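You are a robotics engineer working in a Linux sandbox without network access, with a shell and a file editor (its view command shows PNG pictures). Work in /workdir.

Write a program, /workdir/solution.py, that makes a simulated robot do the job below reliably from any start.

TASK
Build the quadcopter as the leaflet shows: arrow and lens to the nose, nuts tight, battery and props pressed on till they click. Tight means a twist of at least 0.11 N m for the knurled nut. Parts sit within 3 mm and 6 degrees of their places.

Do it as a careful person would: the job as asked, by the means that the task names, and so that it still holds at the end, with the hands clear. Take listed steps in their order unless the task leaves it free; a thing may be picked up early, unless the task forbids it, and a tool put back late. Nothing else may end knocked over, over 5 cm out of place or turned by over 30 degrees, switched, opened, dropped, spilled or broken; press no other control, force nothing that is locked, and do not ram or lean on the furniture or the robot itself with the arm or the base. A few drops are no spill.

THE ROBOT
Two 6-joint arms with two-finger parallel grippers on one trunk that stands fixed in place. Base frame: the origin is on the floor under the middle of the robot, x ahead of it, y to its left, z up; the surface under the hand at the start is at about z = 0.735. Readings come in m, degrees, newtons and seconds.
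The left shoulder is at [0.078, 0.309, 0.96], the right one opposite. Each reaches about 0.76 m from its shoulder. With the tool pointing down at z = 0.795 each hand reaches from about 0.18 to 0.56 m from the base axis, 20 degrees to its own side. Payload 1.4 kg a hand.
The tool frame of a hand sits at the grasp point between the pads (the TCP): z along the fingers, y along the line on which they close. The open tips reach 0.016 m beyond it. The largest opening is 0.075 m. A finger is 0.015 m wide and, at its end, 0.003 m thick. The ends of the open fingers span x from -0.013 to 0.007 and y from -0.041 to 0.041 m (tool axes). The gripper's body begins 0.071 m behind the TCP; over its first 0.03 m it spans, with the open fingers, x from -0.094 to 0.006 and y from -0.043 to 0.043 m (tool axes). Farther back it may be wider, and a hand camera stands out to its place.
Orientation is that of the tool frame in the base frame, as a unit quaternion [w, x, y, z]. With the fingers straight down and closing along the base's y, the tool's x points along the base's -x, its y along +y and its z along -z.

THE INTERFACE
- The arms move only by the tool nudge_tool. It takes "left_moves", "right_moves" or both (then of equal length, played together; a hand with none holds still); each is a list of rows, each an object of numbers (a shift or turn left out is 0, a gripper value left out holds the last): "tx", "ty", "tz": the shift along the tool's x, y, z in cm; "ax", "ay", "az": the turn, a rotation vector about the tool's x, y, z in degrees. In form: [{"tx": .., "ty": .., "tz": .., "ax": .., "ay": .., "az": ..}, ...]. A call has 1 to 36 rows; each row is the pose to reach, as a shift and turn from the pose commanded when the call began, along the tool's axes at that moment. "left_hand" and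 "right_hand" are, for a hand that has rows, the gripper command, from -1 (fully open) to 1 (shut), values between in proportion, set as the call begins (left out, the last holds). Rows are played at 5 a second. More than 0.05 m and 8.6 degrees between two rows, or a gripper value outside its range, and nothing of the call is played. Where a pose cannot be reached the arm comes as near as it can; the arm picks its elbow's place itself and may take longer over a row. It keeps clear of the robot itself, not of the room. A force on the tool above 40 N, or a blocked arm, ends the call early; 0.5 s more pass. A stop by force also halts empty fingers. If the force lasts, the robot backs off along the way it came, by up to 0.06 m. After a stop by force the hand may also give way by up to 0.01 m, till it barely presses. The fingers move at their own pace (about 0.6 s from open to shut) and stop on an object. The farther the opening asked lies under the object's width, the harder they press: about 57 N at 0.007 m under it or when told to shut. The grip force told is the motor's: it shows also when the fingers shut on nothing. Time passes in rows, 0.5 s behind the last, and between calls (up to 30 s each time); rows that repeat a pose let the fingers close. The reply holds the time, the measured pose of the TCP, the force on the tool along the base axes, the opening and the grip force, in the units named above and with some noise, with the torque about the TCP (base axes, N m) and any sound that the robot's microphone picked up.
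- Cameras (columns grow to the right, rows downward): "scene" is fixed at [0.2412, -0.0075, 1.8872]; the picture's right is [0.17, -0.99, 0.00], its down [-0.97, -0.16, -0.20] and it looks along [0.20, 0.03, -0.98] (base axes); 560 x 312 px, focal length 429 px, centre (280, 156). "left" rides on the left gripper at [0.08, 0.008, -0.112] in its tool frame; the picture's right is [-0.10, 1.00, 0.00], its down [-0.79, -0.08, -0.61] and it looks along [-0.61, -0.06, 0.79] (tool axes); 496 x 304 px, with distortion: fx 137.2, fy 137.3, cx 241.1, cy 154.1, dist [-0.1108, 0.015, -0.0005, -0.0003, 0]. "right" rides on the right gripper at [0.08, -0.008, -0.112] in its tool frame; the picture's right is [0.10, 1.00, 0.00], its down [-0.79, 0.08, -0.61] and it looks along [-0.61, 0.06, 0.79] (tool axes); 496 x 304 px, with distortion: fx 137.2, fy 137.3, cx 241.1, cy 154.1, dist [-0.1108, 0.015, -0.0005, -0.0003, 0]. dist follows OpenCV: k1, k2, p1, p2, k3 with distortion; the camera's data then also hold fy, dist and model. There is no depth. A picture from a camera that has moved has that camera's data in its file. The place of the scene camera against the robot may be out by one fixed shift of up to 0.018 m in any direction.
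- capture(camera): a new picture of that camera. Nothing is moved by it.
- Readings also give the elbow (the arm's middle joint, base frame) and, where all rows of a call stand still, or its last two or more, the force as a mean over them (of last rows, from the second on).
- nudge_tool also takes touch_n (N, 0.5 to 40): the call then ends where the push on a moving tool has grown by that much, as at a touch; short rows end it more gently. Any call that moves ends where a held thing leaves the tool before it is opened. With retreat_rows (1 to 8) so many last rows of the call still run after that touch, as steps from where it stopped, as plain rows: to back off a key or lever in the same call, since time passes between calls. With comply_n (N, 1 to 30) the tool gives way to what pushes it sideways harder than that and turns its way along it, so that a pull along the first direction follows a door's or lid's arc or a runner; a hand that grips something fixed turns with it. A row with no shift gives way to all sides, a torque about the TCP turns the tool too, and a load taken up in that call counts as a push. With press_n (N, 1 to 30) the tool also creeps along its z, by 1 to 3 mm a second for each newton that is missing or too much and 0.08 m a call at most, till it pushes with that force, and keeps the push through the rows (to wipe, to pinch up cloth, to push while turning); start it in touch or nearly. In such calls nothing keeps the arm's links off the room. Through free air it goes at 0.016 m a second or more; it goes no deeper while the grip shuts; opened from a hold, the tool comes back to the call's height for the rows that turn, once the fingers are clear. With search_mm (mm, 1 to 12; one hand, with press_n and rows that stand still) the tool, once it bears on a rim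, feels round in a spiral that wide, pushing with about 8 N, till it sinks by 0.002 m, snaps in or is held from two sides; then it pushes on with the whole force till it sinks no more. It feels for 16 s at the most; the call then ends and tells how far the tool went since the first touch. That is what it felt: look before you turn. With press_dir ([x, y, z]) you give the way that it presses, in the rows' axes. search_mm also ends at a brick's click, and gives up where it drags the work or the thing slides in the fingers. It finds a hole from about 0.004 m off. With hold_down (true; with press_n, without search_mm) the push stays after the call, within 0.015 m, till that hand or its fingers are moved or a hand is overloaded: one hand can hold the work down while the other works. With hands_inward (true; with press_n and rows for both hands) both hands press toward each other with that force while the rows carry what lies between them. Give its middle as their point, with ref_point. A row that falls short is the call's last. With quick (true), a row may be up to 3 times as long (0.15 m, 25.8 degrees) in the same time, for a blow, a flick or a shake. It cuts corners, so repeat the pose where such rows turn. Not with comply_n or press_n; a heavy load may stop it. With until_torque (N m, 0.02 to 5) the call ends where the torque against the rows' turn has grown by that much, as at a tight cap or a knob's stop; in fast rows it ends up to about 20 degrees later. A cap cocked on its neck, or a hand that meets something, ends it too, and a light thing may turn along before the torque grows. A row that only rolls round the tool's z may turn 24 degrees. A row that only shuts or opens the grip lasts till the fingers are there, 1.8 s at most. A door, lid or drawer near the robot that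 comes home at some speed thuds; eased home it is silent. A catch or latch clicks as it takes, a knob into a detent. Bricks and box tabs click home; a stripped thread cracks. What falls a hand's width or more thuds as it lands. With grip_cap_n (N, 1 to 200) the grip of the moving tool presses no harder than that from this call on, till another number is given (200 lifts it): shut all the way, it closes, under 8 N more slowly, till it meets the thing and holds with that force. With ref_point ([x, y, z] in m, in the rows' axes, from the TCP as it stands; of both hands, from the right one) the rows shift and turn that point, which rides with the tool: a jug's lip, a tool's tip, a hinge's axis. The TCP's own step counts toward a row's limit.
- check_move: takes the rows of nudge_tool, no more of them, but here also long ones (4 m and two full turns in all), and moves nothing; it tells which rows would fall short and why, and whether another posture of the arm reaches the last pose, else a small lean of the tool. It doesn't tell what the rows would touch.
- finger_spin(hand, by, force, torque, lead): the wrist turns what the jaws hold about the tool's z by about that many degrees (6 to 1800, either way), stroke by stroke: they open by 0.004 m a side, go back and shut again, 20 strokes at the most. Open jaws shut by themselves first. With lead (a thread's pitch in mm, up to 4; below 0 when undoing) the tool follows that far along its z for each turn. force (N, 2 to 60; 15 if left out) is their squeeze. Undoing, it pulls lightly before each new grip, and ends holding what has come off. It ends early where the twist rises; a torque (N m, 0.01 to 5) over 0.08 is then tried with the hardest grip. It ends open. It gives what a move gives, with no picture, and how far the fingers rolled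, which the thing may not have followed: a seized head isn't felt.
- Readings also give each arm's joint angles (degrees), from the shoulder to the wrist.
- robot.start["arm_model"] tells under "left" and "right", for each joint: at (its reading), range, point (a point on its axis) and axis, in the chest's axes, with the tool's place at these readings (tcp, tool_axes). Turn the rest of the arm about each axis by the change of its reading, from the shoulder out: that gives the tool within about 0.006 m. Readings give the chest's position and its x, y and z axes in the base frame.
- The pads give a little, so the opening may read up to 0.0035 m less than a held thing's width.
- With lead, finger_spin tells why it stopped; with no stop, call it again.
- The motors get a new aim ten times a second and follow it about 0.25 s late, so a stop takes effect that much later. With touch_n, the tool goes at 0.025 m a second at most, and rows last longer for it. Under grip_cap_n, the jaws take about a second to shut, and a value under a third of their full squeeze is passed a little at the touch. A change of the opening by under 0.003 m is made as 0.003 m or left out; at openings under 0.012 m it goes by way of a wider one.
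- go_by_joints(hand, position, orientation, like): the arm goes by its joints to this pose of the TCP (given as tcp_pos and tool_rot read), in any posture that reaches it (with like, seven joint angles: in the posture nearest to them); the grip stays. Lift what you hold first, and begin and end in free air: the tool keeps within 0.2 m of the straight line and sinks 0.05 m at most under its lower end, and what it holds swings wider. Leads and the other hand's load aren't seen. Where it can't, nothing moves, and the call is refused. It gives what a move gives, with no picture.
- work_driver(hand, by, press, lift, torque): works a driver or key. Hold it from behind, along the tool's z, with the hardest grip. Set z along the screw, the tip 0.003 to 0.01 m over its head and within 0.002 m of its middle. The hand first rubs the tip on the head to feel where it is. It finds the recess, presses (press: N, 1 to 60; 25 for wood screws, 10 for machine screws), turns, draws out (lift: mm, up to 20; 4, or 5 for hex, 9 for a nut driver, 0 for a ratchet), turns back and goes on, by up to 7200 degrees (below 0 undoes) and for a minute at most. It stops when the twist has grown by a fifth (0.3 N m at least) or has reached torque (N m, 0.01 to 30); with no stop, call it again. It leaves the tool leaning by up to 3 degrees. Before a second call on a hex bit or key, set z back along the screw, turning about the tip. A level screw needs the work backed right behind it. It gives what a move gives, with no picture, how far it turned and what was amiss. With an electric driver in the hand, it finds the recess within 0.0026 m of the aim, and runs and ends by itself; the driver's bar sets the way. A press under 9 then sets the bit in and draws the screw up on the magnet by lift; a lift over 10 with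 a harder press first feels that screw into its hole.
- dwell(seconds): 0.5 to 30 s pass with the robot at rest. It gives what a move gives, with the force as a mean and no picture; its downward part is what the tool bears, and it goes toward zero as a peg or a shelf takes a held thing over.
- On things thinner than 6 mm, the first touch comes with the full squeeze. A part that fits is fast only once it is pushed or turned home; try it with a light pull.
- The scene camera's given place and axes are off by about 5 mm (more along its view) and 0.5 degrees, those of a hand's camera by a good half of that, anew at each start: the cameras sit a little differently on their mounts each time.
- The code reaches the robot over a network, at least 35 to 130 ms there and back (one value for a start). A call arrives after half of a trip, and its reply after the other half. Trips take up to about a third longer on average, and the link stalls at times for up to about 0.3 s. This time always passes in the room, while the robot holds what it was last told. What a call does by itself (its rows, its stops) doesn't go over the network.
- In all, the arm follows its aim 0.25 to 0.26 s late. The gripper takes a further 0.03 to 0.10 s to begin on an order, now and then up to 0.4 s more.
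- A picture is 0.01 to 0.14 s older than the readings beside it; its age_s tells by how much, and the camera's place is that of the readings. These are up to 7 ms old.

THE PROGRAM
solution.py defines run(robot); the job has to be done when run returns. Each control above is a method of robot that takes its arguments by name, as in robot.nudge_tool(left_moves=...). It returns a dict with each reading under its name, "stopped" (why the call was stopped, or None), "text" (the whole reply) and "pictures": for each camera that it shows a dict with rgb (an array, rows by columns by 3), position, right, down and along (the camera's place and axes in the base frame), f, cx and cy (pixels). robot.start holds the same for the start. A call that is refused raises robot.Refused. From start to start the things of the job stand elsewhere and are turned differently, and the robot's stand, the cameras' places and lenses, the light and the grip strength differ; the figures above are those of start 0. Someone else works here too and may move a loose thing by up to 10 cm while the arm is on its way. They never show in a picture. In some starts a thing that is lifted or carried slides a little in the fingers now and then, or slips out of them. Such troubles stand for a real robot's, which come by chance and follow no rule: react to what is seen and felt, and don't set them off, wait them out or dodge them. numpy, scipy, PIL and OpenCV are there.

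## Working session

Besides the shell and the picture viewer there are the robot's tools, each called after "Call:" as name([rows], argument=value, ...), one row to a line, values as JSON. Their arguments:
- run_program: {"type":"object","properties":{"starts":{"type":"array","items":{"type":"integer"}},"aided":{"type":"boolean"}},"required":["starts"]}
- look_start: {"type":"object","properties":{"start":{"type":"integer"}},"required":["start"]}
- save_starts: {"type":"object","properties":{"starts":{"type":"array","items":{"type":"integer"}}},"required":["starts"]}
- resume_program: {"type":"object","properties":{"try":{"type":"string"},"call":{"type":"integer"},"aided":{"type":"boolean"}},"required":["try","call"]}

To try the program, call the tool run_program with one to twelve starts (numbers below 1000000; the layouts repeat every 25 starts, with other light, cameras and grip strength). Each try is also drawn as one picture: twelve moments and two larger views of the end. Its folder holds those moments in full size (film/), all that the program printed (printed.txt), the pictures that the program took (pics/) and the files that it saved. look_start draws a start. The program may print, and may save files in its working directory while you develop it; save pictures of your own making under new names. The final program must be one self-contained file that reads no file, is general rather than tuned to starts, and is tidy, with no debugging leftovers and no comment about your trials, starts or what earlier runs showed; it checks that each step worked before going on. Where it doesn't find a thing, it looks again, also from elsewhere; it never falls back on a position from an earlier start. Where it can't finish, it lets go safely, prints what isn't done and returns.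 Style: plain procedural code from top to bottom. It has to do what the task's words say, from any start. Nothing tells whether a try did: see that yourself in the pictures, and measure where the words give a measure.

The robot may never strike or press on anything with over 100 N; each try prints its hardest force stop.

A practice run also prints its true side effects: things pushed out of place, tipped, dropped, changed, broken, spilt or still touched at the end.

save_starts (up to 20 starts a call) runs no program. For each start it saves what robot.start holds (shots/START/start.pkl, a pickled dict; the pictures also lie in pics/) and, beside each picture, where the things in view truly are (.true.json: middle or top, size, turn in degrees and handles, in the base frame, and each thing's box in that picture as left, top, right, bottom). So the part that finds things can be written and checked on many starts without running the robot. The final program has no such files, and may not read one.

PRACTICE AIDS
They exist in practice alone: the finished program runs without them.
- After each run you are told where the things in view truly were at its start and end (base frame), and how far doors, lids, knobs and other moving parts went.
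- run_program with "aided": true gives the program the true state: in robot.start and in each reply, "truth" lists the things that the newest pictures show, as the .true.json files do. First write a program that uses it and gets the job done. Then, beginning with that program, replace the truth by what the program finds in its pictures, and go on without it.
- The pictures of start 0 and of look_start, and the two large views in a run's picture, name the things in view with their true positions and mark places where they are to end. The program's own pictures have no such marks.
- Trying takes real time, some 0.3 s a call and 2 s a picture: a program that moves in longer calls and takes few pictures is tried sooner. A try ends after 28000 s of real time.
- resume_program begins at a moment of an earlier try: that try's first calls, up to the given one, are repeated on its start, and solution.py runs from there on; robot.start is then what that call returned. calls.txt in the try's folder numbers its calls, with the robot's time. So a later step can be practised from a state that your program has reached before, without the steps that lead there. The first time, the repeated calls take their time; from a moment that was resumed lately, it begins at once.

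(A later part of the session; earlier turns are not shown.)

```bash
cd /workdir && cat src/i_move.py src/j_find.py src/k_spot.py
```

```text
# ---------------------------------------------------------------- moving arms with soft, sticky joints

STIFFNESS = np.radians([80, 80, 80, 10, 10, 10.0])
# A joint moves only when its command leads by some degrees: more under load, and not the same to both sides.
LOAD_FRICTION, SLACK = np.array([0, .12, 0, .5, 0, 0]), np.array([0, -.29, -.16, -.03, 0, 0])
PARKED = np.array([-15, 5, 95, 75, 90, 0.0])
OPEN = 0.075


def begin_arms(robot):
    """Each arm has its last command in joint angles, and what has been learnt about its friction."""
    WORLD['robot'] = robot
    for hand, arm in ARMS.items():
        arm['friction'] = np.array([.25, .13, .8, .6, .72, .7])
        set_command(hand)


def set_command(hand):
    """Makes the commanded pose the measured one, so that both are known again."""
    T, q = tool_at(hand, ARMS[hand]['q']), ARMS[hand]['q']
    x, y, z, w = Rotation.from_matrix(T[:3, :3]).as_quat().tolist()
    ARMS[hand]['command'] = q
    try:
        note_reading(WORLD['robot'].go_by_joints(hand=hand, position=T[:3, 3].tolist(), orientation=[w, x, y, z],
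                                                 like=np.insert(q, 2, 0).tolist()))
    except WORLD['robot'].Refused as refusal:
        print('could not set the command anew:', refusal)


def play(hand, commands, **options):
    """Plays joint commands as rows; tells whether all of them were played."""
    arm, rows, pace = ARMS[hand], [], 3 if options.get('quick') else 1
    for q in commands:
        last = rows[-1] if rows else arm['command']
        mm, degrees = gap_between(tool_at(hand, last), tool_at(hand, q))
        rows += list(np.linspace(last, q, 2 + int(max(mm / 42, degrees / 7.5) / pace))[1:])
    for first in range(0, len(rows), 36):
        part = rows[first:first + 36]
        steps = inverse(tool_at(hand, arm['command'])) @ tool_at(hand, part)
        steps = np.c_[steps[:, :3, 3] * 100, Rotation.from_matrix(steps[:, :3, :3]).as_rotvec(degrees=True)]
        moves = [dict(zip(('tx', 'ty', 'tz', 'ax', 'ay', 'az'), step)) for step in steps.tolist()]
        try:
            reply = WORLD['robot'].nudge_tool(**{hand + '_moves': moves}, **options)
        except WORLD['robot'].Refused as refusal:
            reply = {**WORLD['reading'], 'heard': None, 'stopped': str(refusal)}
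        note_reading(reply)
        arm['command'], WORLD['stopped'] = part[-1], reply['stopped'] or ''
        if reply['stopped'] or 'out of reach' in reply['text']:
            print('cut short:', reply['stopped'] or 'out of reach')
            set_command(hand)
            return False
    return True


def friction_band(hand, q):
    return ARMS[hand]['friction'] + LOAD_FRICTION * abs(weight_torques(hand, q))


def commands_along(hand, path):
    """Commands that drag the joints along a path; also the way that each one goes last, and where it should end.

    A joint that has nothing to do keeps its command, so that it cannot creep away.
    """
    at, way, commands, band = ARMS[hand]['q'], np.zeros(6), [], friction_band(hand, path[-1])
    kept = (ARMS[hand]['command'] - SLACK - at).clip(-0.7 * band, 0.7 * band)
    for q in path:
        way = np.where(abs(q - at) > 0.15, np.sign(q - at), way)
        at = np.where((q - at) * way > 0, q, at)
        commands.append(at + SLACK + np.where(way, way * band, kept))
    return commands, way, at + kept * (way == 0)


def follow(hand, path, free=False, **options):
    """Moves along joint angles and ends with slack joints; a move through free air teaches about the friction."""
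    arm, before = ARMS[hand], ARMS[hand]['q']
    commands, way, end = commands_along(hand, path)
    if not play(hand, commands + commands[-1:] * 2 + [end + SLACK] * 2, **options):
        return False
    miss = end - arm['q']
    if free and abs(miss).max() > 3.5:
        print('the arm is not where it was sent')
        set_command(hand)
        return False
    if free and arm['q'][2] > 55:
        moved = np.ptp(np.r_[[before], path], axis=0) > 2
        arm['friction'] = arm['friction'] + 0.1 * moved * way * miss.clip(-0.6, 0.6)
    return True


def slopes_at(hand, point):
    """How a point that rides with the tool shifts and turns, in the board's frame, for each degree of each joint."""
    stand, q = WORLD['stand'], ARMS[hand]['q']
    return both(stand[:3, :3]) @ joint_slopes(hand, q + angle_errors(hand, q), carry(inverse(stand), point[None])[0])


def felt_force(hand):
    reading = WORLD['reading']
    return WORLD['stand'][:3, :3] @ reading.get(hand + '_mean force', reading[hand + '_wrist_force'])


def joint_line(hand, a, b, mm=30.0, degrees=6.0):
    """Joint angles from a (left out) to b, in steps that move the tool by no more than that."""
    far, turned = gap_between(tool_at(hand, a), tool_at(hand, b))
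    return list(np.linspace(a, b, 2 + int(max(far / mm, turned / degrees, abs(b - a).max() / degrees)))[1:])


def risen(hand, q, height):
    """Joint angles with the tool that much higher, straight up as far as the arm reaches."""
    T = shifted(tool_at(hand, q), height * UP)
    straight = joints_for(hand, T)
    for share in (1, 0.6, 0.3, 0):
        other = q + share * (straight - q)
        if spare(other) > min(spare(q), 0) - 2.5:
            break
    for _ in range(2):
        other[1] += (T[2, 3] - tool_at(hand, other)[2, 3]) / joint_slopes(hand, other)[2, 1]
    return other


def rising(hand, q, height, mm=12.0):
    return [risen(hand, q, h) for h in np.linspace(0, height, 2 + int(height / MM / mm))[1:]]


def free_height(maps, hand, q):
    """How far the hand and its load are above all that is near them, at one set of readings or several."""
    T, name = tool_pose(hand, q), held_by(hand)
    room = headroom(maps, T, max(ARMS[hand]['opening'], 0.04), 16, 16)
    if name:
        load = carry(T @ THINGS[name]['T'], SKIN[THINGS[name]['kind']][::3])
        room = np.minimum(room, (load[..., 2] - height_at(maps[16], load)).min(-1))
    return room


def travel(hand, goal, maps=None, **options):
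    """Goes up, over and down to the joint readings of the goal."""
    for other in SIDE:
        if other != hand and abs(ARMS[other]['q'] - PARKED).max() > 6 and abs(goal - PARKED).max() > 1:
            travel(other, PARKED)
    maps = maps or terrain()
    for _ in range(3):
        ends = ARMS[hand]['q'], np.asarray(goal, float)
        needs = [np.clip(0.02 - free_height(maps, hand, q), 0, 0.09) for q in ends]
        for extra in np.arange(0, 0.21, 0.02):
            up, down = ([q] + rising(hand, q, need + extra, 20) for q, need in zip(ends, needs))
            across = joint_line(hand, up[-1], down[-1])
            if free_height(maps, hand, np.array(across)).min() > 0.012:
                break
        if follow(hand, up[1:] + across + down[-2::-1], True, **options):
            return True
        if WORLD['stopped']:
            return False
    return False


def grip_value(opening):
    return float(np.clip(1 - 2 * opening / OPEN, -1, 1))


def set_jaws(hand, opening, **options):
    return play(hand, [ARMS[hand]['command']] * 6, **{hand + '_hand': grip_value(opening)}, **options)


def look(hand):
    view = digest(hand, WORLD['robot'].capture(camera=hand)['pictures'][hand])
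    WORLD['views'] = WORLD['views'][-23:] + [view]
    return view


def pointing(hand, target, tilt, roll=0, swing=0):
    """Tool axes that lean outward from the shoulder toward a point."""
    toward = heading(target - carry(WORLD['stand'], shoulder(hand)[None])[0])
    return turn(2, toward + np.asarray(swing)) @ turn(1, -np.asarray(tilt)) @ turn(2, roll) @ DOWN


def viewing_angles(hand, target, distance, maps, swing=0, least_tilt=0):
    """Readings at which the hand points at a target from that far off, leaning as little as it can."""
    tilt, swings, back = (v.ravel() for v in np.meshgrid(
        np.arange(least_tilt, 66, 5.0), swing * np.array([1, 0.5, 0]), distance + np.arange(0, 0.2, 0.02)))
    R = pointing(hand, target, tilt, 0, swings)
    T = pose(target - back[:, None] * R[:, :, 2], R)
    q = readings_for(hand, T)
    cost = tilt + abs(swings - swing) + back / MM
    for i in np.argsort(cost):
        if spare(q[i]) > 6 and wrist_over_table(T[i]) and headroom(maps, T[i], OPEN, 16, 16) > 0.02 and T[i, 2, 3] > 0.085:
            return q[i]
    return None
# ---------------------------------------------------------------- finding parts

# For each colour: its hue, the hue's leeway (degrees) and the least strength that counts.
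TINTS = {'purple': (-104, 30, .3), 'red': (-40, 22, .55), 'blue': (-174, 25, .33), 'teal': (134, 24, .28),
         'green': (87, 28, .33), 'yellow': (31, 15, .7), 'brass': (31, 15, .55), 'orange': (0, 17, .8),
         'cork': (8, 18, .4)}
UPRIGHT, SIDES, OVERTURNED = np.eye(3), [turn(0, 90), turn(0, -90)], turn(0, 180)
# For each kind: its telling colour, how far that lies from its origin, the turn that leaves it the same, its ways to lie.
LOOKS = {
    'battery': ('teal', 20, 180, [UPRIGHT, SIDES[0]]),
    'driver': ('blue', 20, 90, [UPRIGHT, OVERTURNED]),
    'autopilot': ('red', 20, 360, [UPRIGHT, OVERTURNED]),
    'camera': ('yellow', 15, 360, [UPRIGHT, OVERTURNED, turn(1, 90)] + SIDES),
    'deck': ('purple', 55, 360, [UPRIGHT, OVERTURNED] + SIDES),
    'arm': ('purple', 15, 360, [UPRIGHT] + SIDES),
    'green prop': ('green', 50, 360, [UPRIGHT, SIDES[0], turn(1, 13) @ OVERTURNED]),
    'orange prop': ('orange', 50, 360, [UPRIGHT, SIDES[0], turn(1, 13) @ OVERTURNED]),
    'nut': ('brass', 12, 180, [UPRIGHT, SIDES[0]]),
    'clamp': ('silver', 120, 90, [UPRIGHT])}
ANCHOR = {kind: np.array([ARM_LENGTH * MM * (kind == 'arm'), 0, 0.01]) for kind in KIT}


def tint_score(image, colour):
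    """From -1 to 1: how surely each pixel has that colour."""
    r, g, b = np.moveaxis(np.log(image + 0.08), -1, 0)
    u, v = r - b, 2 * g - r - b
    strength = np.hypot(u, v)
    if colour == 'dark':
        return np.minimum((0.6 - image.mean(-1)) / 0.2, (0.45 - strength) / 0.1).clip(-0.4, 0.7)
    if colour not in TINTS:
        return np.minimum((image.mean(-1) - 0.35) / 0.2, (0.3 - strength) / 0.1).clip(-0.5, 0)
    hue, leeway, least = TINTS[colour]
    off = abs((np.degrees(np.arctan2(v, u)) - hue + 180) % 360 - 180)
    return np.minimum((strength - least) / 0.12, (leeway - off) / 6).clip(-0.35, 1)


def edge_field(image, half):
    """Edges as complex numbers with twice their angle, near 1 in size where the step is well over half."""
    dx, dy = (cv2.Sobel(image, -1, *order).reshape(image.shape[:2] + (-1,)) / 4 for order in ((1, 0), (0, 1)))
    field = ((dx * dx - dy * dy) + 2j * dx * dy).mean(-1)
    return field / (abs(field) + half ** 2)


def ground_grid(centre, cell, size):
    steps = (np.stack(np.meshgrid(*(np.arange(n) - n // 2 for n in size)), -1)) * cell
    return centre + np.concatenate([steps, np.zeros_like(steps[..., :1])], -1)


def paint(shape, T, eye, centre, cell, canvas):
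    """Draws a shape's colour numbers onto the ground, as seen from the eye."""
    points = carry(T, shape['points'])
    points = eye + (points - eye) * ((eye[2] - centre[2]) / np.maximum(eye[2] - points[:, 2], 0.01))[:, None]
    spots = ((points[:, :2] - centre[:2]) / cell + np.array(canvas.shape[::-1]) // 2).clip(-2000, 2000)
    spots = np.rint(spots * 16).astype(np.int32)
    for s in np.argsort(shape['centres'] @ T[2, :3]):
        cv2.fillConvexPoly(canvas, cv2.convexHull(spots[shape['spans'][s]]), int(shape['colour'][s]) + 1, shift=4)
    return canvas


def ground_picture(view, centre, cell, size, others):
    """A view laid onto the ground, and how much each cell counts; the other things and the hand do not count."""
    if 'clear' not in view:
        pixels = coarse_pixels(view, 4)
        own = [view['scene'][name] for name in view['scene'] if name == 'fingers' or name in view.get('load', ())]
        clear = cast(own, view['T'][:3, 3], rays_through(view, pixels))[1] < 0
        clear = cv2.erode(clear.reshape(-1, len(view['image']) // 4).T.astype(np.float32), np.ones((3, 3)))
        view['clear'] = cv2.resize(clear, view['image'].shape[1::-1])
    points, eye = ground_grid(centre, cell, size), view['T'][:3, 3]
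    pixels, far = project(view, points), np.linalg.norm(points - eye, axis=-1)
    sharpness = (cell * view['f'][0]) ** 2 * (eye[2] - centre[2]) / far ** 3
    weight = in_picture(view, pixels) * sample(view['clear'], pixels) * np.minimum(sharpness, (cell / 0.0012) ** 2)
    below = eye + (points - eye) * (eye[2] - TABLE_TOP) / (eye[2] - centre[2])
    weight *= (below[..., 0] > -0.228) & (abs(below[..., 1]) < 0.615)
    taken = np.zeros(size[::-1], np.uint8)
    for shape, T in others:
        paint(shape, T, eye, centre, cell, taken)
    taken = cv2.dilate(taken, np.ones((3, 3)), iterations=max(1, round(0.002 / cell)))
    image = sample(cv2.GaussianBlur(view['image'], (0, 0), 0.5) if cell > 0.002 else view['image'], pixels)
    return image, (weight * (taken == 0)).astype(np.float32)


def match(shape, poses, views, centre, cell, size, others):
    """For each pose shifted by each whole number of cells: how well the views show the shape there.

    Also gives what a perfect likeness would score without a shift.
    """
    colours = [list(COLOURS)[c] for c in np.unique(shape['colour'])]
    total, perfect = np.zeros((len(poses), size, size // 2 + 1), np.complex64), np.zeros(len(poses))
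    for view in views:
        image, weight = ground_picture(view, centre, cell, (size, size), others)
        edges = edge_field(np.log(image + 0.15), 0.16) * weight
        seen = np.array([tint_score(image, c) * weight for c in colours] + [edges.real, edges.imag], np.float32)
        drawn = np.zeros((len(poses),) + seen.shape, np.float32)
        for i, T in enumerate(poses):
            canvas = paint(shape, T, view['T'][:3, 3], centre, cell / 2, np.zeros((2 * size, 2 * size), np.uint8))
            masks = np.stack([cv2.resize((canvas == COLOUR_ID[c] + 1).astype(np.float32), (size, size),
                                         interpolation=cv2.INTER_AREA) for c in colours], -1)
            edges = edge_field(masks, 0.3) * 0.0015 / cell
            drawn[i, :-2], drawn[i, -2], drawn[i, -1] = np.moveaxis(masks, -1, 0), edges.real, edges.imag
            telling = masks @ [c in TINTS or 0.7 * (c == 'dark') for c in colours]
            perfect[i] += ((telling + abs(edges)) * np.maximum(weight, 0.3 * weight.max())).sum()
        total += (fft.rfft2(seen) * fft.rfft2(drawn).conj()).sum(1)
    return fft.fftshift(fft.irfft2(total, (size, size)), axes=(1, 2)), perfect


def best_shifts(scores, cell, reach):
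    """For each map of scores: the best one within reach of no shift, and its shift."""
    shifts = ground_grid(np.zeros(3), cell, scores.shape[1:]).reshape(-1, 3)
    near = np.nonzero(np.linalg.norm(shifts, axis=1) <= reach)[0]
    scores = scores.reshape(len(scores), -1)[:, near]
    return scores.max(1), shifts[near[scores.argmax(1)]]


def peaks(scores, count, apart):
    """The rows and columns of the highest values that lie so many cells apart."""
    scores, found = scores.astype(np.float32), []
    while len(found) < count and scores.max() > 0:
        row, column = np.unravel_index(scores.argmax(), scores.shape)
        found.append((row, column))
        cv2.circle(scores, (int(column), int(row)), apart, 0, -1)
    return found


def locate_board(hand):
    """Looks for the frame in its jig with the cork pads round it, and tries each likely place on the board's outline."""
    picture = WORLD['robot'].capture(camera=hand)['pictures'][hand]
    view = make_view(picture)
    view.update(T=camera_pose(hand), scene=scene_now(hand))
    balance(view, view['scene'])
    landmark = make_shape(frame_solids() + board_solids()[2:6])
    poses, places = pose(R=turn(2, np.arange(-15, 16, 5))), ground_grid(np.zeros(3), 0.003, (240, 240))
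    scores = match(landmark, poses, [view], np.zeros(3), 0.003, 240, [])[0] * (abs(places).max(-1) < 0.26)
    before, outcomes = copy.deepcopy((WORLD['stand'], WORLD['spread'], ARMS, THINGS)), []
    for row, column in peaks(scores.max(0), 6, 15):
        found = shifted(poses[scores[:, row, column].argmax()], places[row, column])
        put('frame', np.eye(4), spreads((.4, .4, .1), (.05, .05, .4)))
        THINGS['frame'].update(placed=True, seat=np.eye(4))
        learn(-camera_slopes(hand, found[:3, 3])[[0, 1, 5]], twist_between(np.eye(4), found)[[0, 1, 5]], [.008, .008, .05])
        fits = digest(hand, picture)['fits']
        count, share, _ = take_in(hand, view, ['frame'], 2)
        outcomes.append((min(fits['board'][1], share) * (count > 40), (WORLD['stand'], WORLD['spread'], {**ARMS}, {**THINGS})))
        recall(copy.deepcopy(before))
    share, outcome = max(outcomes, key=lambda o: o[0], default=(0, None))
    if share > 0.55:
        recall(outcome)
    return share > 0.55


def recall(belief):
    WORLD['stand'], WORLD['spread'], arms, things = belief
    ARMS.update(arms)
    THINGS.update(things)


def find_board():
    """Points a hand at the middle of the table, and at other places if need be, till the board is found."""
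    for x, y in ((0, 0), (0, 0), (-0.06, -0.1), (-0.06, 0.1), (0.05, 0.1), (0.05, -0.1)):
        hand = 'right' if ARMS['right']['q'][0] < PARKED[0] + 6 else 'left'
        WORLD['bare'] = np.full(MAP_SIZE, 0.07, np.float32)
        q = viewing_angles(hand, np.array([x, y, 0]), 0.16, terrain(), least_tilt=10)
        if q is not None and travel(hand, q) and locate_board(hand):
            del WORLD['bare']
            return True
    return False


def survey(shift=0.0):
    """Both hands take pictures all over the board from high up; gives the views."""
    views, maps = [], terrain()
    for hand in ('right', 'left'):
        for i, y in enumerate((-0.04, 0.12, 0.27, 0.42)):
            for x, swing in ((-0.13, 20), (0.07, -20))[::1 - i % 2 * 2]:
                target = np.array([x + shift, (y + shift) * SIDE[hand], 0])
                q = viewing_angles(hand, target, 0.12, maps, swing * (-1) ** i, 5)
                if q is not None and travel(hand, q, maps):
                    views.append(look(hand))
    return views


LYING = {kind: [shifted(T, -carry(T, ANCHOR[kind][None])[0] * [1, 1, 0])
                for T in (rested(kind, pose(R=R)) for R in LOOKS[kind][3])] for kind in LOOKS}


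def standing_about(name):
    """The shapes and poses of the other things that are known and not held."""
    return [(SHAPES[thing['kind']], thing['T']) for other, thing in THINGS.items()
            if other != name and thing['known'] and not thing['hand']]


def likely_spots(name, views, count):
    """Places on the table where the views show the part's telling colour."""
    colour = LOOKS[THINGS[name]['kind']][0]
    centre, cell, size = np.array([-0.01, 0, 0.008]), 0.003, (146, 426)
    if colour not in TINTS:
        return [STAND * [1, 1, 0]]
    total, weights = 0, 0.3
    for view in views:
        image, weight = ground_picture(view, centre, cell, size, standing_about(name))
        total, weights = total + tint_score(image, colour).clip(0) * weight, weights + weight
    scores = cv2.GaussianBlur(total / weights, (0, 0), 2) - 0.05
    return [ground_grid(centre, cell, size)[spot] * [1, 1, 0] for spot in peaks(scores, count, 8)]


def best_views(views, point, count):
    """The views that show the ground round a point best."""
    worth = [ground_picture(view, point, 0.003, (16, 16), [])[1].mean() for view in views]
    return [views[i] for i in np.argsort(worth)[::-1][:count] if worth[i] > 0.25 * max(worth) > 0]


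def refined(name, T, views, H):
    """The pose near T at which the part rests on the heights H and suits the views, and how well its edges do."""
    kind = THINGS[name]['kind']
    for spread in (spreads((2.5, 2.5, 1), (3, 3, 4)), spreads((1, 1, .5), (1.5, 1.5, 2))):
        if kind != 'clamp' or np.linalg.norm((T[:3, 3] - STAND)[:2]) > 0.012:
            T = rested(kind, T, H)
        L = lever(carry(T, SHAPES[kind]['middle'][None])[0], T[:3, 3])
        P, merit = L @ np.diag(spread ** 2) @ L.T, 0
        for view in views:
            scene = {**{key: value for key, value in view['scene'].items() if key not in THINGS},
                     **dict(enumerate(standing_about(name))), name: (SHAPES[kind], T)}
            S = np.diag(np.r_[spreads(.6, .5), .2] ** 2)
            S[:6, :6] += P
            fit = fit_outlines(view, scene, [name], S, ARMS[view['hand']]['errors'][SWELL])
            if fit and fit[2][0] > 6:
                T = nudged(T, P @ np.linalg.solve(S, fit[0])[:6])
                P = P - P @ np.linalg.solve(np.eye(7) + fit[1] @ S, fit[1])[:6, :6] @ P
                merit += fit[2][0] * (fit[3][0] - 0.4) - fit[4] / 2
    return T, merit


def hole_shows(view, T):
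    """By what share the middle of an upright nut's top is darker than the face round it."""
    spots = np.mgrid[-1:2, -1:2].reshape(2, -1).T[:, None] + np.r_[[(0, 0)], ring(0, 0, 4.8, 12)]
    level = sample(view['image'], project(view, carry(T, np.insert(spots, 2, 12, -1) * MM)))[..., :2].mean(-1)
    return np.clip(1 - level[:, 0] / (level[:, 1:].min(1) + 0.01), 0.1, 0.3).max()


def likeness(name, T, views):
    """How well the views show the part at T: the score, and its share of a perfect one."""
    shape = SHAPES[THINGS[name]['kind']]
    middle, cell = carry(T, shape['middle'][None])[0], 0.0012
    size, score, whole = fft.next_fast_len(int(2.6 * shape['radius'] / cell) + 16), 0, 3
    for view in views:
        scores, (perfect,) = match(shape, [T], [view], middle, cell, size + size % 2, standing_about(name))
        own = best_shifts(scores, cell, 0.0018)[0][0]
        score += own * (0.5 + 3.3 * hole_shows(view, T) if THINGS[name]['kind'] == 'nut' and lean(T) < 30 else 1)
        whole += perfect
    return score, score / whole


def may_balance(kind, T, H):
    """Whether a part lies so near to an edge of the board that it may or may not have tipped over it."""
    ground = height_at(H, carry(T, SKIN[kind]))
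    return bool(ground.min() < 0 and ground.max() == 0 and gap_between(rested(kind, T, H), T)[1] > 8)


def poses_at(name, spot, views, reach, H):
    """Tries every way that the part can lie within reach of a spot; gives its likeness and pose, the best first."""
    kind = THINGS[name]['kind']
    shape, symmetry = SHAPES[kind], LOOKS[kind][2]
    views = best_views(views, spot, 3)
    if not views:
        return []
    extent = np.linalg.norm(shape['points'] - ANCHOR[kind], axis=1).max()
    cell, step = np.clip(extent / 16, 0.0012, 0.0028), np.clip(0.7 / extent, 6, 15)
    size = 2 * fft.next_fast_len(int((1.15 * extent + reach) / cell) + 4)
    ground = shifted(np.eye(4), spot + UP * min(height_at(H, spot), 0))
    if kind == 'clamp':
        ground[2, 3] = 0.005
    found = []
    for lying in LYING[kind]:
        poses = ground @ pose(R=turn(2, np.arange(0, symmetry, step))) @ lying
        scores, perfect = match(shape, poses, views, carry(poses[0], ANCHOR[kind][None])[0], cell, size,
                                standing_about(name))
        scores, shifts = best_shifts(scores, cell, reach)
        tops = (scores >= np.roll(scores, 1)) & (scores >= np.roll(scores, -1))
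        tops = [i for i in np.argsort(-scores) if tops[i]][:4 if kind in ('autopilot', 'camera') else 2]
        found += [(scores[i], shifted(poses[i], shifts[i])) for i in tops]
    least = max(0.75 * max(score for score, _ in found), 0)
    found = [refined(name, T, views, ground) for score, T in found if score > least
             for ground in [H] + [None] * may_balance(kind, T, H)]
    found = [(likeness(name, T, views), T, merit) for T, merit in found]
    found.sort(key=lambda f: -(0.12 * f[0][0] + f[2] * (kind != 'nut')) * (1 + 0.1 * f[1][2, 2]))
    return [(share, T) for (_, share), T, _ in found]


def note_lying(name, T):
    """Takes a loose part to be at T; one that stands on level ground is known to touch it all round."""
    put(name, T, spreads(1, 2))
    rest = rested(THINGS[name]['kind'], T, heights([name]))
    if lean(rest) < 0.2 and lean(T) < 5 and min(abs(rest[2, 3]), abs(rest[2, 3] - TABLE_TOP)) < 0.0003:
        learn(thing_slopes(name)[2:5], twist_between(T, rest)[2:5], spreads(.15, .25)[2:5])


def find_parts(views):
    """Looks in the views for every part whose place is not known; tells whether all are known now."""
    for kind in LOOKS:
        missing = [name for name, thing in THINGS.items() if thing['kind'] == kind and not thing['known']]
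        tried = []
        while missing:
            name, H = missing.pop(0), heights()
            outcomes = [(likeness(name, T, best_views(views, T[:3, 3], 3))[1], T) for _, T in tried]
            for spot in likely_spots(name, views, 6):
                if all(np.linalg.norm(spot - other) > 0.012 for other, _ in tried) and all(o[0] < 0.4 for o in outcomes):
                    for share, T in poses_at(name, spot, views, LOOKS[kind][1] * MM, H)[:1]:
                        tried.append((spot, T))
                        outcomes.append((share, T))
            share, T = max(outcomes, key=lambda o: o[0], default=(0, None))
            if share > 0.2:
                note_lying(name, T)
    return all(thing['known'] for thing in THINGS.values())


def look_round(point, distance=0.09):
    """Pictures of a place from two sides, by the hand that is nearer to it."""
    hand = 'left' if carry(inverse(WORLD['stand']), point[None])[0, 1] > 0 else 'right'
    views, maps = [], terrain()
    for swing in (30, -30):
        q = viewing_angles(hand, point * [1, 1, 0], distance, maps, swing, 15)
        if q is not None and travel(hand, q, maps):
            views.append(look(hand))
    return views


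def find_again(name):
    """Forgets where a part is and looks for it: near its last place first, then everywhere and from close by."""
    thing = THINGS[name]
    last = carry(place_of(name), ANCHOR[thing['kind']][None])[0]
    thing.update(known=False, hand=None, placed=False)
    if thing.get('seen'):
        find_parts(look_round(last))
    for shift in (0.02, -0.04):
        if not thing['known']:
            views = survey(shift)
            find_parts(views)
            for spot in likely_spots(name, views, 3):
                if not thing['known']:
                    find_parts(look_round(spot))
    return thing['known']
```

```bash
cd /workdir && cat src/l_plan.py
```

```text
# ---------------------------------------------------------------- planning how to take a part and where to put it

def spun(p, degrees):
    return pose(R=turn(2, degrees)) @ pose(np.array(p) * MM)


def placed(p, degrees=0):
    return pose(np.array(p) * MM, turn(2, degrees))


# Ways to hold each kind: the middle between the pads (they close along its y), the width there, how far from that
# middle the fingertips may go sideways, down and up (mm), and a cost.
PROP_HOLDS = ([(placed((0, 0, 8.5), a), 14.4, (6.6, -7, 10), abs(a) / 200) for a in range(-45, 46, 15)]
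              + [(placed((0, 0, 11), a), 14.4, (6.6, low, 8), cost) for a in range(60, 121, 15)
                 for low, cost in ((-3.4, .4), (-2, 1.5))]
              + [(placed((0, 0, 4), a), 14.4, (6.6, -3, 2.5), 1.5) for a in (-30, 0, 30)]
              + [(pose((0, 0, 10 * MM), turn(0, 90)), 20, (30, -6.6, 6.6), 1)])
HOLDS = {
    'arm': [(placed((x, 0, 2.5)), 16, (30, -2, 2.5), abs(x - 25) / 100) for x in (-18, -3, 12, 25, 40, 55)]
    + [(placed((ARM_LENGTH, 0, 16), a), 28, (13, -8.5, 14), 2.5) for a in range(0, 180, 15)],
    'clamp': [(spun((x, 0, 1.5), a), width, (30, low, 2), cost + (low > -2) * .2) for low in (-1, -3.5)
              for x, width, cost, turns in [(36, 13.4, .3, range(45, 360, 90))] + [(x, 46, 0, (0, 90)) for x in (-8, 0, 8)]
              for a in turns],
    'driver': [(spun((x, 0, 3.6), a), 44, (30, -3, 4), abs(x) / 100) for x in range(-12, 13, 6) for a in (0, 90)],
    'camera': [(placed((0, 0, 15.5)), 20, (12, -7, 7), 0), (placed((-5.5, 0, 15.5), 90), 31, (9, -7, 7), .5)],
    'autopilot': [(spun((x, 0, 3.6), a), 41, (30, -3, 4), abs(x) / 100) for x in range(-12, 13, 6) for a in (0, 90)],
    'deck': [(placed((x, 0, 27.5)), 44, (30, -9, 9), abs(x) / 100) for x in (-6, 0, 6)]
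    + [(placed((x, y, 27.5), 90), 19, (7, -9, 9), 2.5) for x in (-29, 29) for y in (-37, -34, 34, 37)],
    'nut': [(placed((0, 0, z), a), 16.5, (7.6, low, 11 - z), cost) for a in range(0, 180, 15)
            for z, low, cost in ((7.5, -6, 0), (9, -3, 1))]
    + [(pose((0, 0, 6 * MM), turn(0, 90)), 12, (7, -7, 7), 1)],
    'battery': [(placed((x, 0, 20)), 32, (30, -8, 7), (x / 25) ** 2) for x in (-27, -18, -9, 0, 9, 18, 27)],
    'green prop': PROP_HOLDS, 'orange prop': PROP_HOLDS}
# Where each kind belongs, by what steps it may be turned there, and how high above that it is still free (mm).
SEATS = {
    'arm': ([spun((STUD * 2 ** .5, 0, 3), a) for a in (45, -45, 135, -135)], 360, STUD_TOP - 3),
    'clamp': ([placed((0, 0, 8))], 90, STUD_TOP - 8),
    'driver': ([placed((0, 0, 11))], 90, POST_TOP - 11),
    'camera': ([placed((-59, 0, 3))], 360, 6.3),
    'autopilot': ([placed((0, 0, 19))], 360, POST_TOP - 19),
    'deck': ([placed((0, 0, 11))], 360, STUD_TOP - 11),
    'nut': ([spun((STUD, STUD, 40), a) for a in (0, -90, 90, 180)], 15, STUD_TOP - 40),
    'battery': ([placed((0, 0, 40))], 180, 9),
    'green prop': ([spun((MOTOR * 2 ** .5, 0, 27.2), a) for a in (45, -135)], 15, SHAFT_TOP - 27.2),
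    'orange prop': ([spun((MOTOR * 2 ** .5, 0, 27.2), a) for a in (-45, 135)], 15, SHAFT_TOP - 27.2)}
CARRIERS = {**dict.fromkeys(KIT, 'frame'), 'battery': 'deck', 'green prop': 'arm', 'orange prop': 'arm'}
CLIPPED = ('battery', 'green prop', 'orange prop')
TIP_CORNERS = np.array([[-4.5, 0, 16], [5.8, 0, 16]]) * MM
GRASPS = {}


def site_distances():
    """For each cell of the table: how many mm it lies from where the frame and the motor arms come to be."""
    free = np.ones(MAP_SIZE, np.uint8)
    for kind, T in [('frame', np.eye(4))] + [('arm', seat) for seat in SEATS['arm'][0]]:
        free[top_heights(SHAPES[kind], T)[0]] = 0
    return cv2.distanceTransform(free, cv2.DIST_L2, 5)


FROM_SITE = site_distances()


def grasps_for(kind):
    """Tool poses in the part's frame at which the fingers meet it only with their pads; their widths and costs."""
    if kind not in GRASPS:
        found = []
        R = np.concatenate([turn(1, np.r_[-180:180:5, -62.5, 62.5]) @ turn(2, roll) @ DOWN for roll in (0, 180)])
        for middle, width, limits, cost in HOLDS[kind]:
            (sideways, low, high), ahead, p = np.array(limits) * MM, R[:, :, 2], -R @ PAD
            tips, way = carry(pose(p, R), TIP_CORNERS), np.sign(ahead[:, :1].round(2))
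            p[:, 0] -= way[:, 0] * ((tips[..., 0] * way).max(1) - sideways).clip(0)
            p[:, 2] += np.where(ahead[:, 2] < 0.2, (low - tips[..., 2].min(1)).clip(0), (high - tips[..., 2].max(1)).clip(None, 0))
            G = middle @ pose(p, R)
            x, y, z = np.moveaxis(carry(inverse(G), SKIN[kind]) / MM, -1, 0)
            back, front, thick = (np.interp(z, FINGER_LEVELS, v) for v in FINGER_SIZES)
            beside = abs(y) - width / 2
            met = (x > back - 1) & (x < front + 1) & (z < 17) & ((beside > 0.9) & (beside < 6 + thick) | (z < -58))
            found += [(T, width * MM, cost) for T in G[~met.any(1)]]
        GRASPS[kind] = [np.array(column) for column in zip(*found)]
    return GRASPS[kind]


def carrier_of(kind, seat):
    """The fitted part that bears a seat."""
    return min((name for name, thing in THINGS.items() if thing['placed'] and thing['kind'] == CARRIERS[kind]),
               key=lambda name: np.linalg.norm((THINGS[name]['seat'] - seat)[:2, 3]), default='frame')


def seat_now(kind, seat):
    """Where a seat of the leaflet is at present, since the frame has play in its jig."""
    carrier = THINGS[carrier_of(kind, seat)]
    return carrier['T'] @ inverse(carrier['seat']) @ seat


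def free_seats(kind):
    """The poses in which one more part of a kind may end, and their costs: far ones first, props along their arms."""
    seats, step, _ = SEATS[kind]
    taken = [thing['seat'][:3, 3] for thing in THINGS.values() if thing['kind'] == kind and thing['placed']]
    options = [(seat, a) for seat in seats if not any(np.allclose(seat[:3, 3], p) for p in taken)
               for a in range(0, 360, step)]
    near = np.array([seat[0, 3] < max(other[0, 3] for other, _ in options) - 0.02 for seat, _ in options])
    costs = 0.3 * abs(np.sin(np.radians([a for _, a in options]))) + 15 * near if 'prop' in kind else 0.4 * near
    return [seat @ placed((0, 0, 0), a) for seat, a in options], costs


def free_ground(maps):
    """Points of the board with nothing near them."""
    ground = np.mgrid[-0.19:0.15:0.02, -0.4:0.41:0.02, 0:1].reshape(3, -1).T
    return ground[height_at(maps[16], ground) == 0]


def free_spots(name, maps):
    """Level places on the board to set a part down; the poses in which it is let go, and which place each leads to."""
    kind, rng = THINGS[name]['kind'], np.random.default_rng(0)
    edge = cv2.dilate(((heights([name]) < 0) | (FROM_SITE < 24)).astype(np.uint8), np.ones((9, 9)))
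    ground, upright = free_ground(maps), lean(place_of(name)) < 40
    rests, releases, leads_to = [], [], []
    for lying in LYING[kind][:1 if upright else 3]:
        poses = pose(ground[rng.integers(len(ground), size=4000)], turn(2, rng.uniform(0, 360, 4000))) @ lying
        points = carry(poses, SKIN[kind][::7])
        poses = poses[((height_at(maps[8], points) <= 0) & (height_at(edge, points) == 0)).all(1)]
        from_robot = abs(carry(inverse(WORLD['stand']), poses[:, :3, 3]) - [0.3, 0, 0])
        poses = poses[np.argsort(from_robot[:, 0] + 0.7 * from_robot[:, 1] + rng.uniform(0, 0.25, len(poses)))]
        poses = poses[:400 if upright else 130]
        for tip in (0,) if upright else (0, -14, 14, -26, 26):
            tipped = poses @ pose(R=turn(0, tip))
            lowest = carry(tipped[:1], SKIN[kind])[..., 2].min(initial=1)
            releases += [(T, abs(tip) / 40) for T in shifted(tipped, -lowest * UP)]
            leads_to += range(len(rests), len(rests) + len(poses))
        rests += list(poses)
    return releases, leads_to, rests


def reach_costs(hand, tools, rise, care=0.3, push=0.0):
    """For tool poses: what it costs to work there and that much higher; endless where the arm cannot.

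    A stretched elbow is unsteady and a slanted hand is weak, which counts as the work needs care or a push.
    """
    costs, slant = np.full(tools.shape[:-2], np.inf), 180 - lean(tools)
    camera = tools @ np.r_[0.082, 0, -0.114, 1]
    some = (slant < 63.5) & ((camera[..., 2] > 0.019) | (camera[..., 0] < -0.29)) & wrist_over_table(tools)
    q = readings_for(hand, tools[some])
    room, stretch = spare(q), np.clip((85 - q[:, 2]) / 50, 0, 1)
    room[room > 3] = np.minimum(room[room > 3], spare(readings_for(hand, shifted(tools[some][room > 3], rise * UP))))
    cost = (slant[some] / 60) ** 2 * (0.6 + push) + 3 / np.maximum(room, 3) + care * stretch ** 2
    costs[some] = np.where(room > 3, cost, np.inf)
    return costs


def room_costs(maps, tools, widths, putting):
    """What it costs that the open hand comes close to other things, or would be held up some mm short by them."""
    costs = np.full(len(tools), np.inf)
    tight = 3 if putting else 1.2
    for mm, gap, short, cost in ((1, 4, 3.5, 4), (1, 5, tight, 1.2), (2, 6, tight, .5), (2, 8, .6, .2), (4, 10, .6, 0)):
        costs[headroom(maps, tools, widths + (min(gap, 5) if putting else gap) * MM, mm) > -short * MM] = cost
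    return costs


def skewed(tools, degrees):
    """Tool poses turned about the upright line through their pads."""
    pads = carry(tools, PAD[None])[..., 0, :]
    return pose(pads, turn(2, degrees)) @ pose(-pads) @ tools


def skew_width(width, degrees):
    """The opening that a part needs when it lies askew between the fingers."""
    a = np.radians(abs(degrees))
    return np.minimum(width / np.cos(a) + 0.03 * np.tan(a), OPEN - 0.005)


def plan(name, aside=False, skew=0):
    """The first move of the cheapest way to get a part to a seat, setting it down between if need be or if told to.

    With a skew the jaws meet the part turned by so many degrees, and bring it round as they shut.
    """
    kind, holder = THINGS[name]['kind'], THINGS[name]['hand']
    maps, (ideals, seat_costs) = terrain([name]), free_seats(kind)
    seats = np.array([seat_now(kind, seat) for seat in ideals])
    G, widths, own_costs = grasps_for(kind)
    for failed in THINGS[name].get('failed', []):
        others = inverse(failed) @ G
        own_costs = own_costs + (np.linalg.norm(others[:, :3, 3], axis=1) < 0.012) * (others.trace(0, 1, 2) > 3.9) * 1.5
    if holder:
        G, widths = np.r_[G, [inverse(THINGS[name]['T'])]], np.r_[widths, THINGS[name]['width']]
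        own_costs = np.r_[own_costs, 0]
    places, extras, leads_to = np.r_[[place_of(name)], seats], np.r_[np.inf, seat_costs], list(range(len(seats) + 1))
    rise, push = (SEATS[kind][2] + 8) * MM, 3.0 * (kind in CLIPPED)
    costs = np.array([np.r_[reach_costs(hand, places[:1, None] @ G, 0.02),
                            reach_costs(hand, seats[:, None] @ G, rise, 1.5, push)] for hand in SIDE])
    costs[:, 1:] += 4 * (abs(G[:, 1, 1]) < 0.6) * ('prop' in kind)
    for p, T in enumerate(places):
        some = np.nonzero(np.isfinite(costs[:, p]).any(0))[0]
        costs[:, p, some] += room_costs(maps, T @ G[some], widths[some], p > 0) + own_costs[some] * (1 if p else 0.3)
    if skew:
        picks = skewed(places[0] @ G, skew)
        room = room_costs(terrain(), picks, skew_width(widths, skew), False)
        costs[:, 0] = [reach_costs(hand, picks, 0.02) + room + own_costs for hand in SIDE]
    if holder:
        costs[:, 0] = np.inf
        costs[list(SIDE).index(holder), 0, -1] = 0
    ends, checked, best = costs, len(places), None
    for steps in (1, 2, 3):
        if steps == 2:
            releases, rest_numbers, rests = free_spots(name, maps)
            if not rests:
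                break
            leads_to += [len(places) + len(releases) + i for i in rest_numbers + list(range(len(rests)))]
            places = np.r_[places, [T for T, _ in releases], rests]
            extras = np.r_[extras, [cost for _, cost in releases], np.full(len(rests), np.inf)]
        useful = np.nonzero(np.isfinite(ends).any((0, 1)) | (steps == 3) & (np.arange(len(G)) % 2 == 0))[0]
        if not len(useful):
            continue
        costs, seen = np.zeros((2, len(places), len(useful)), np.float32), set()
        costs[:, :checked] = ends[..., useful]
        for some in np.array_split(np.arange(checked, len(places)), 100):
            costs[:, some] = [reach_costs(hand, places[some, None] @ G[useful], 0.02) + 0.3 * own_costs[useful]
                              for hand in SIDE]
        for _ in range(150):
            moves, worth = cheapest_moves(costs, extras, 3 * (lean(places) > 40), np.array(leads_to), checked, steps, aside)
            visits = {(p, g) for _, g, *pair in moves for p in pair if p >= checked} - seen
            if not visits:
                break
            for p, _ in visits:
                some = np.nonzero(np.isfinite(costs[:, p]).any(0))[0]
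                costs[:, p, some] += room_costs(maps, places[p] @ G[useful[some]], widths[useful[some]], False)
                seen |= {(p, g) for g in some}
        if moves and not visits and (best is None or worth < best['cost']):
            h, g, _, p = moves[0]
            best = {'cost': worth, 'hand': list(SIDE)[h], 'grasp': G[useful[g]], 'width': widths[useful[g]],
                    'to': places[p], 'seat': ideals[p - 1] if p < checked else None, 'steps': len(moves),
                    'skew': skew}
        if best and best['cost'] < steps + 1.9:
            break
    return best


def cheapest_moves(costs, extras, risks, leads_to, seat_count, steps, aside):
    """At most so many moves (hand, grasp, from, to) that lead from place 0 to a seat, and their whole cost.

    The extras are the costs of putting a part at each place, the risks those of going from there straight to a seat.
    """
    is_seat, tables = np.arange(len(extras)) < seat_count, []
    still = np.where(is_seat, 0, np.inf)
    for step in range(steps):
        last = step == steps - 1
        onward = np.where(is_seat & (aside and last), np.inf, extras + still[leads_to]).astype(np.float32)
        seating, resting = (part.min(1, initial=np.inf) for part in np.split(costs + onward[:, None], [seat_count], 1))
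        tables.append((onward, seating, resting))
        if not last:
            least = [(costs + putting[:, None]).min((0, 2)) for putting in (seating, resting)]
            still = np.where(is_seat, 0, 1 + np.minimum(least[0] + risks, least[1]))
    moves, p, worth = [], 0, None
    for onward, seating, resting in tables[::-1]:
        whole = 1 + costs[:, p] + np.minimum(seating + risks[p], resting)
        worth = worth or whole.min()
        if np.isfinite(worth) and not 0 < p < seat_count:
            h, g = np.unravel_index(whole.argmin(), whole.shape)
            moves.append((h, g, p, (costs[h, :, g] + onward + risks[p] * is_seat).argmin()))
            p = leads_to[moves[-1][3]]
    return moves, worth
```

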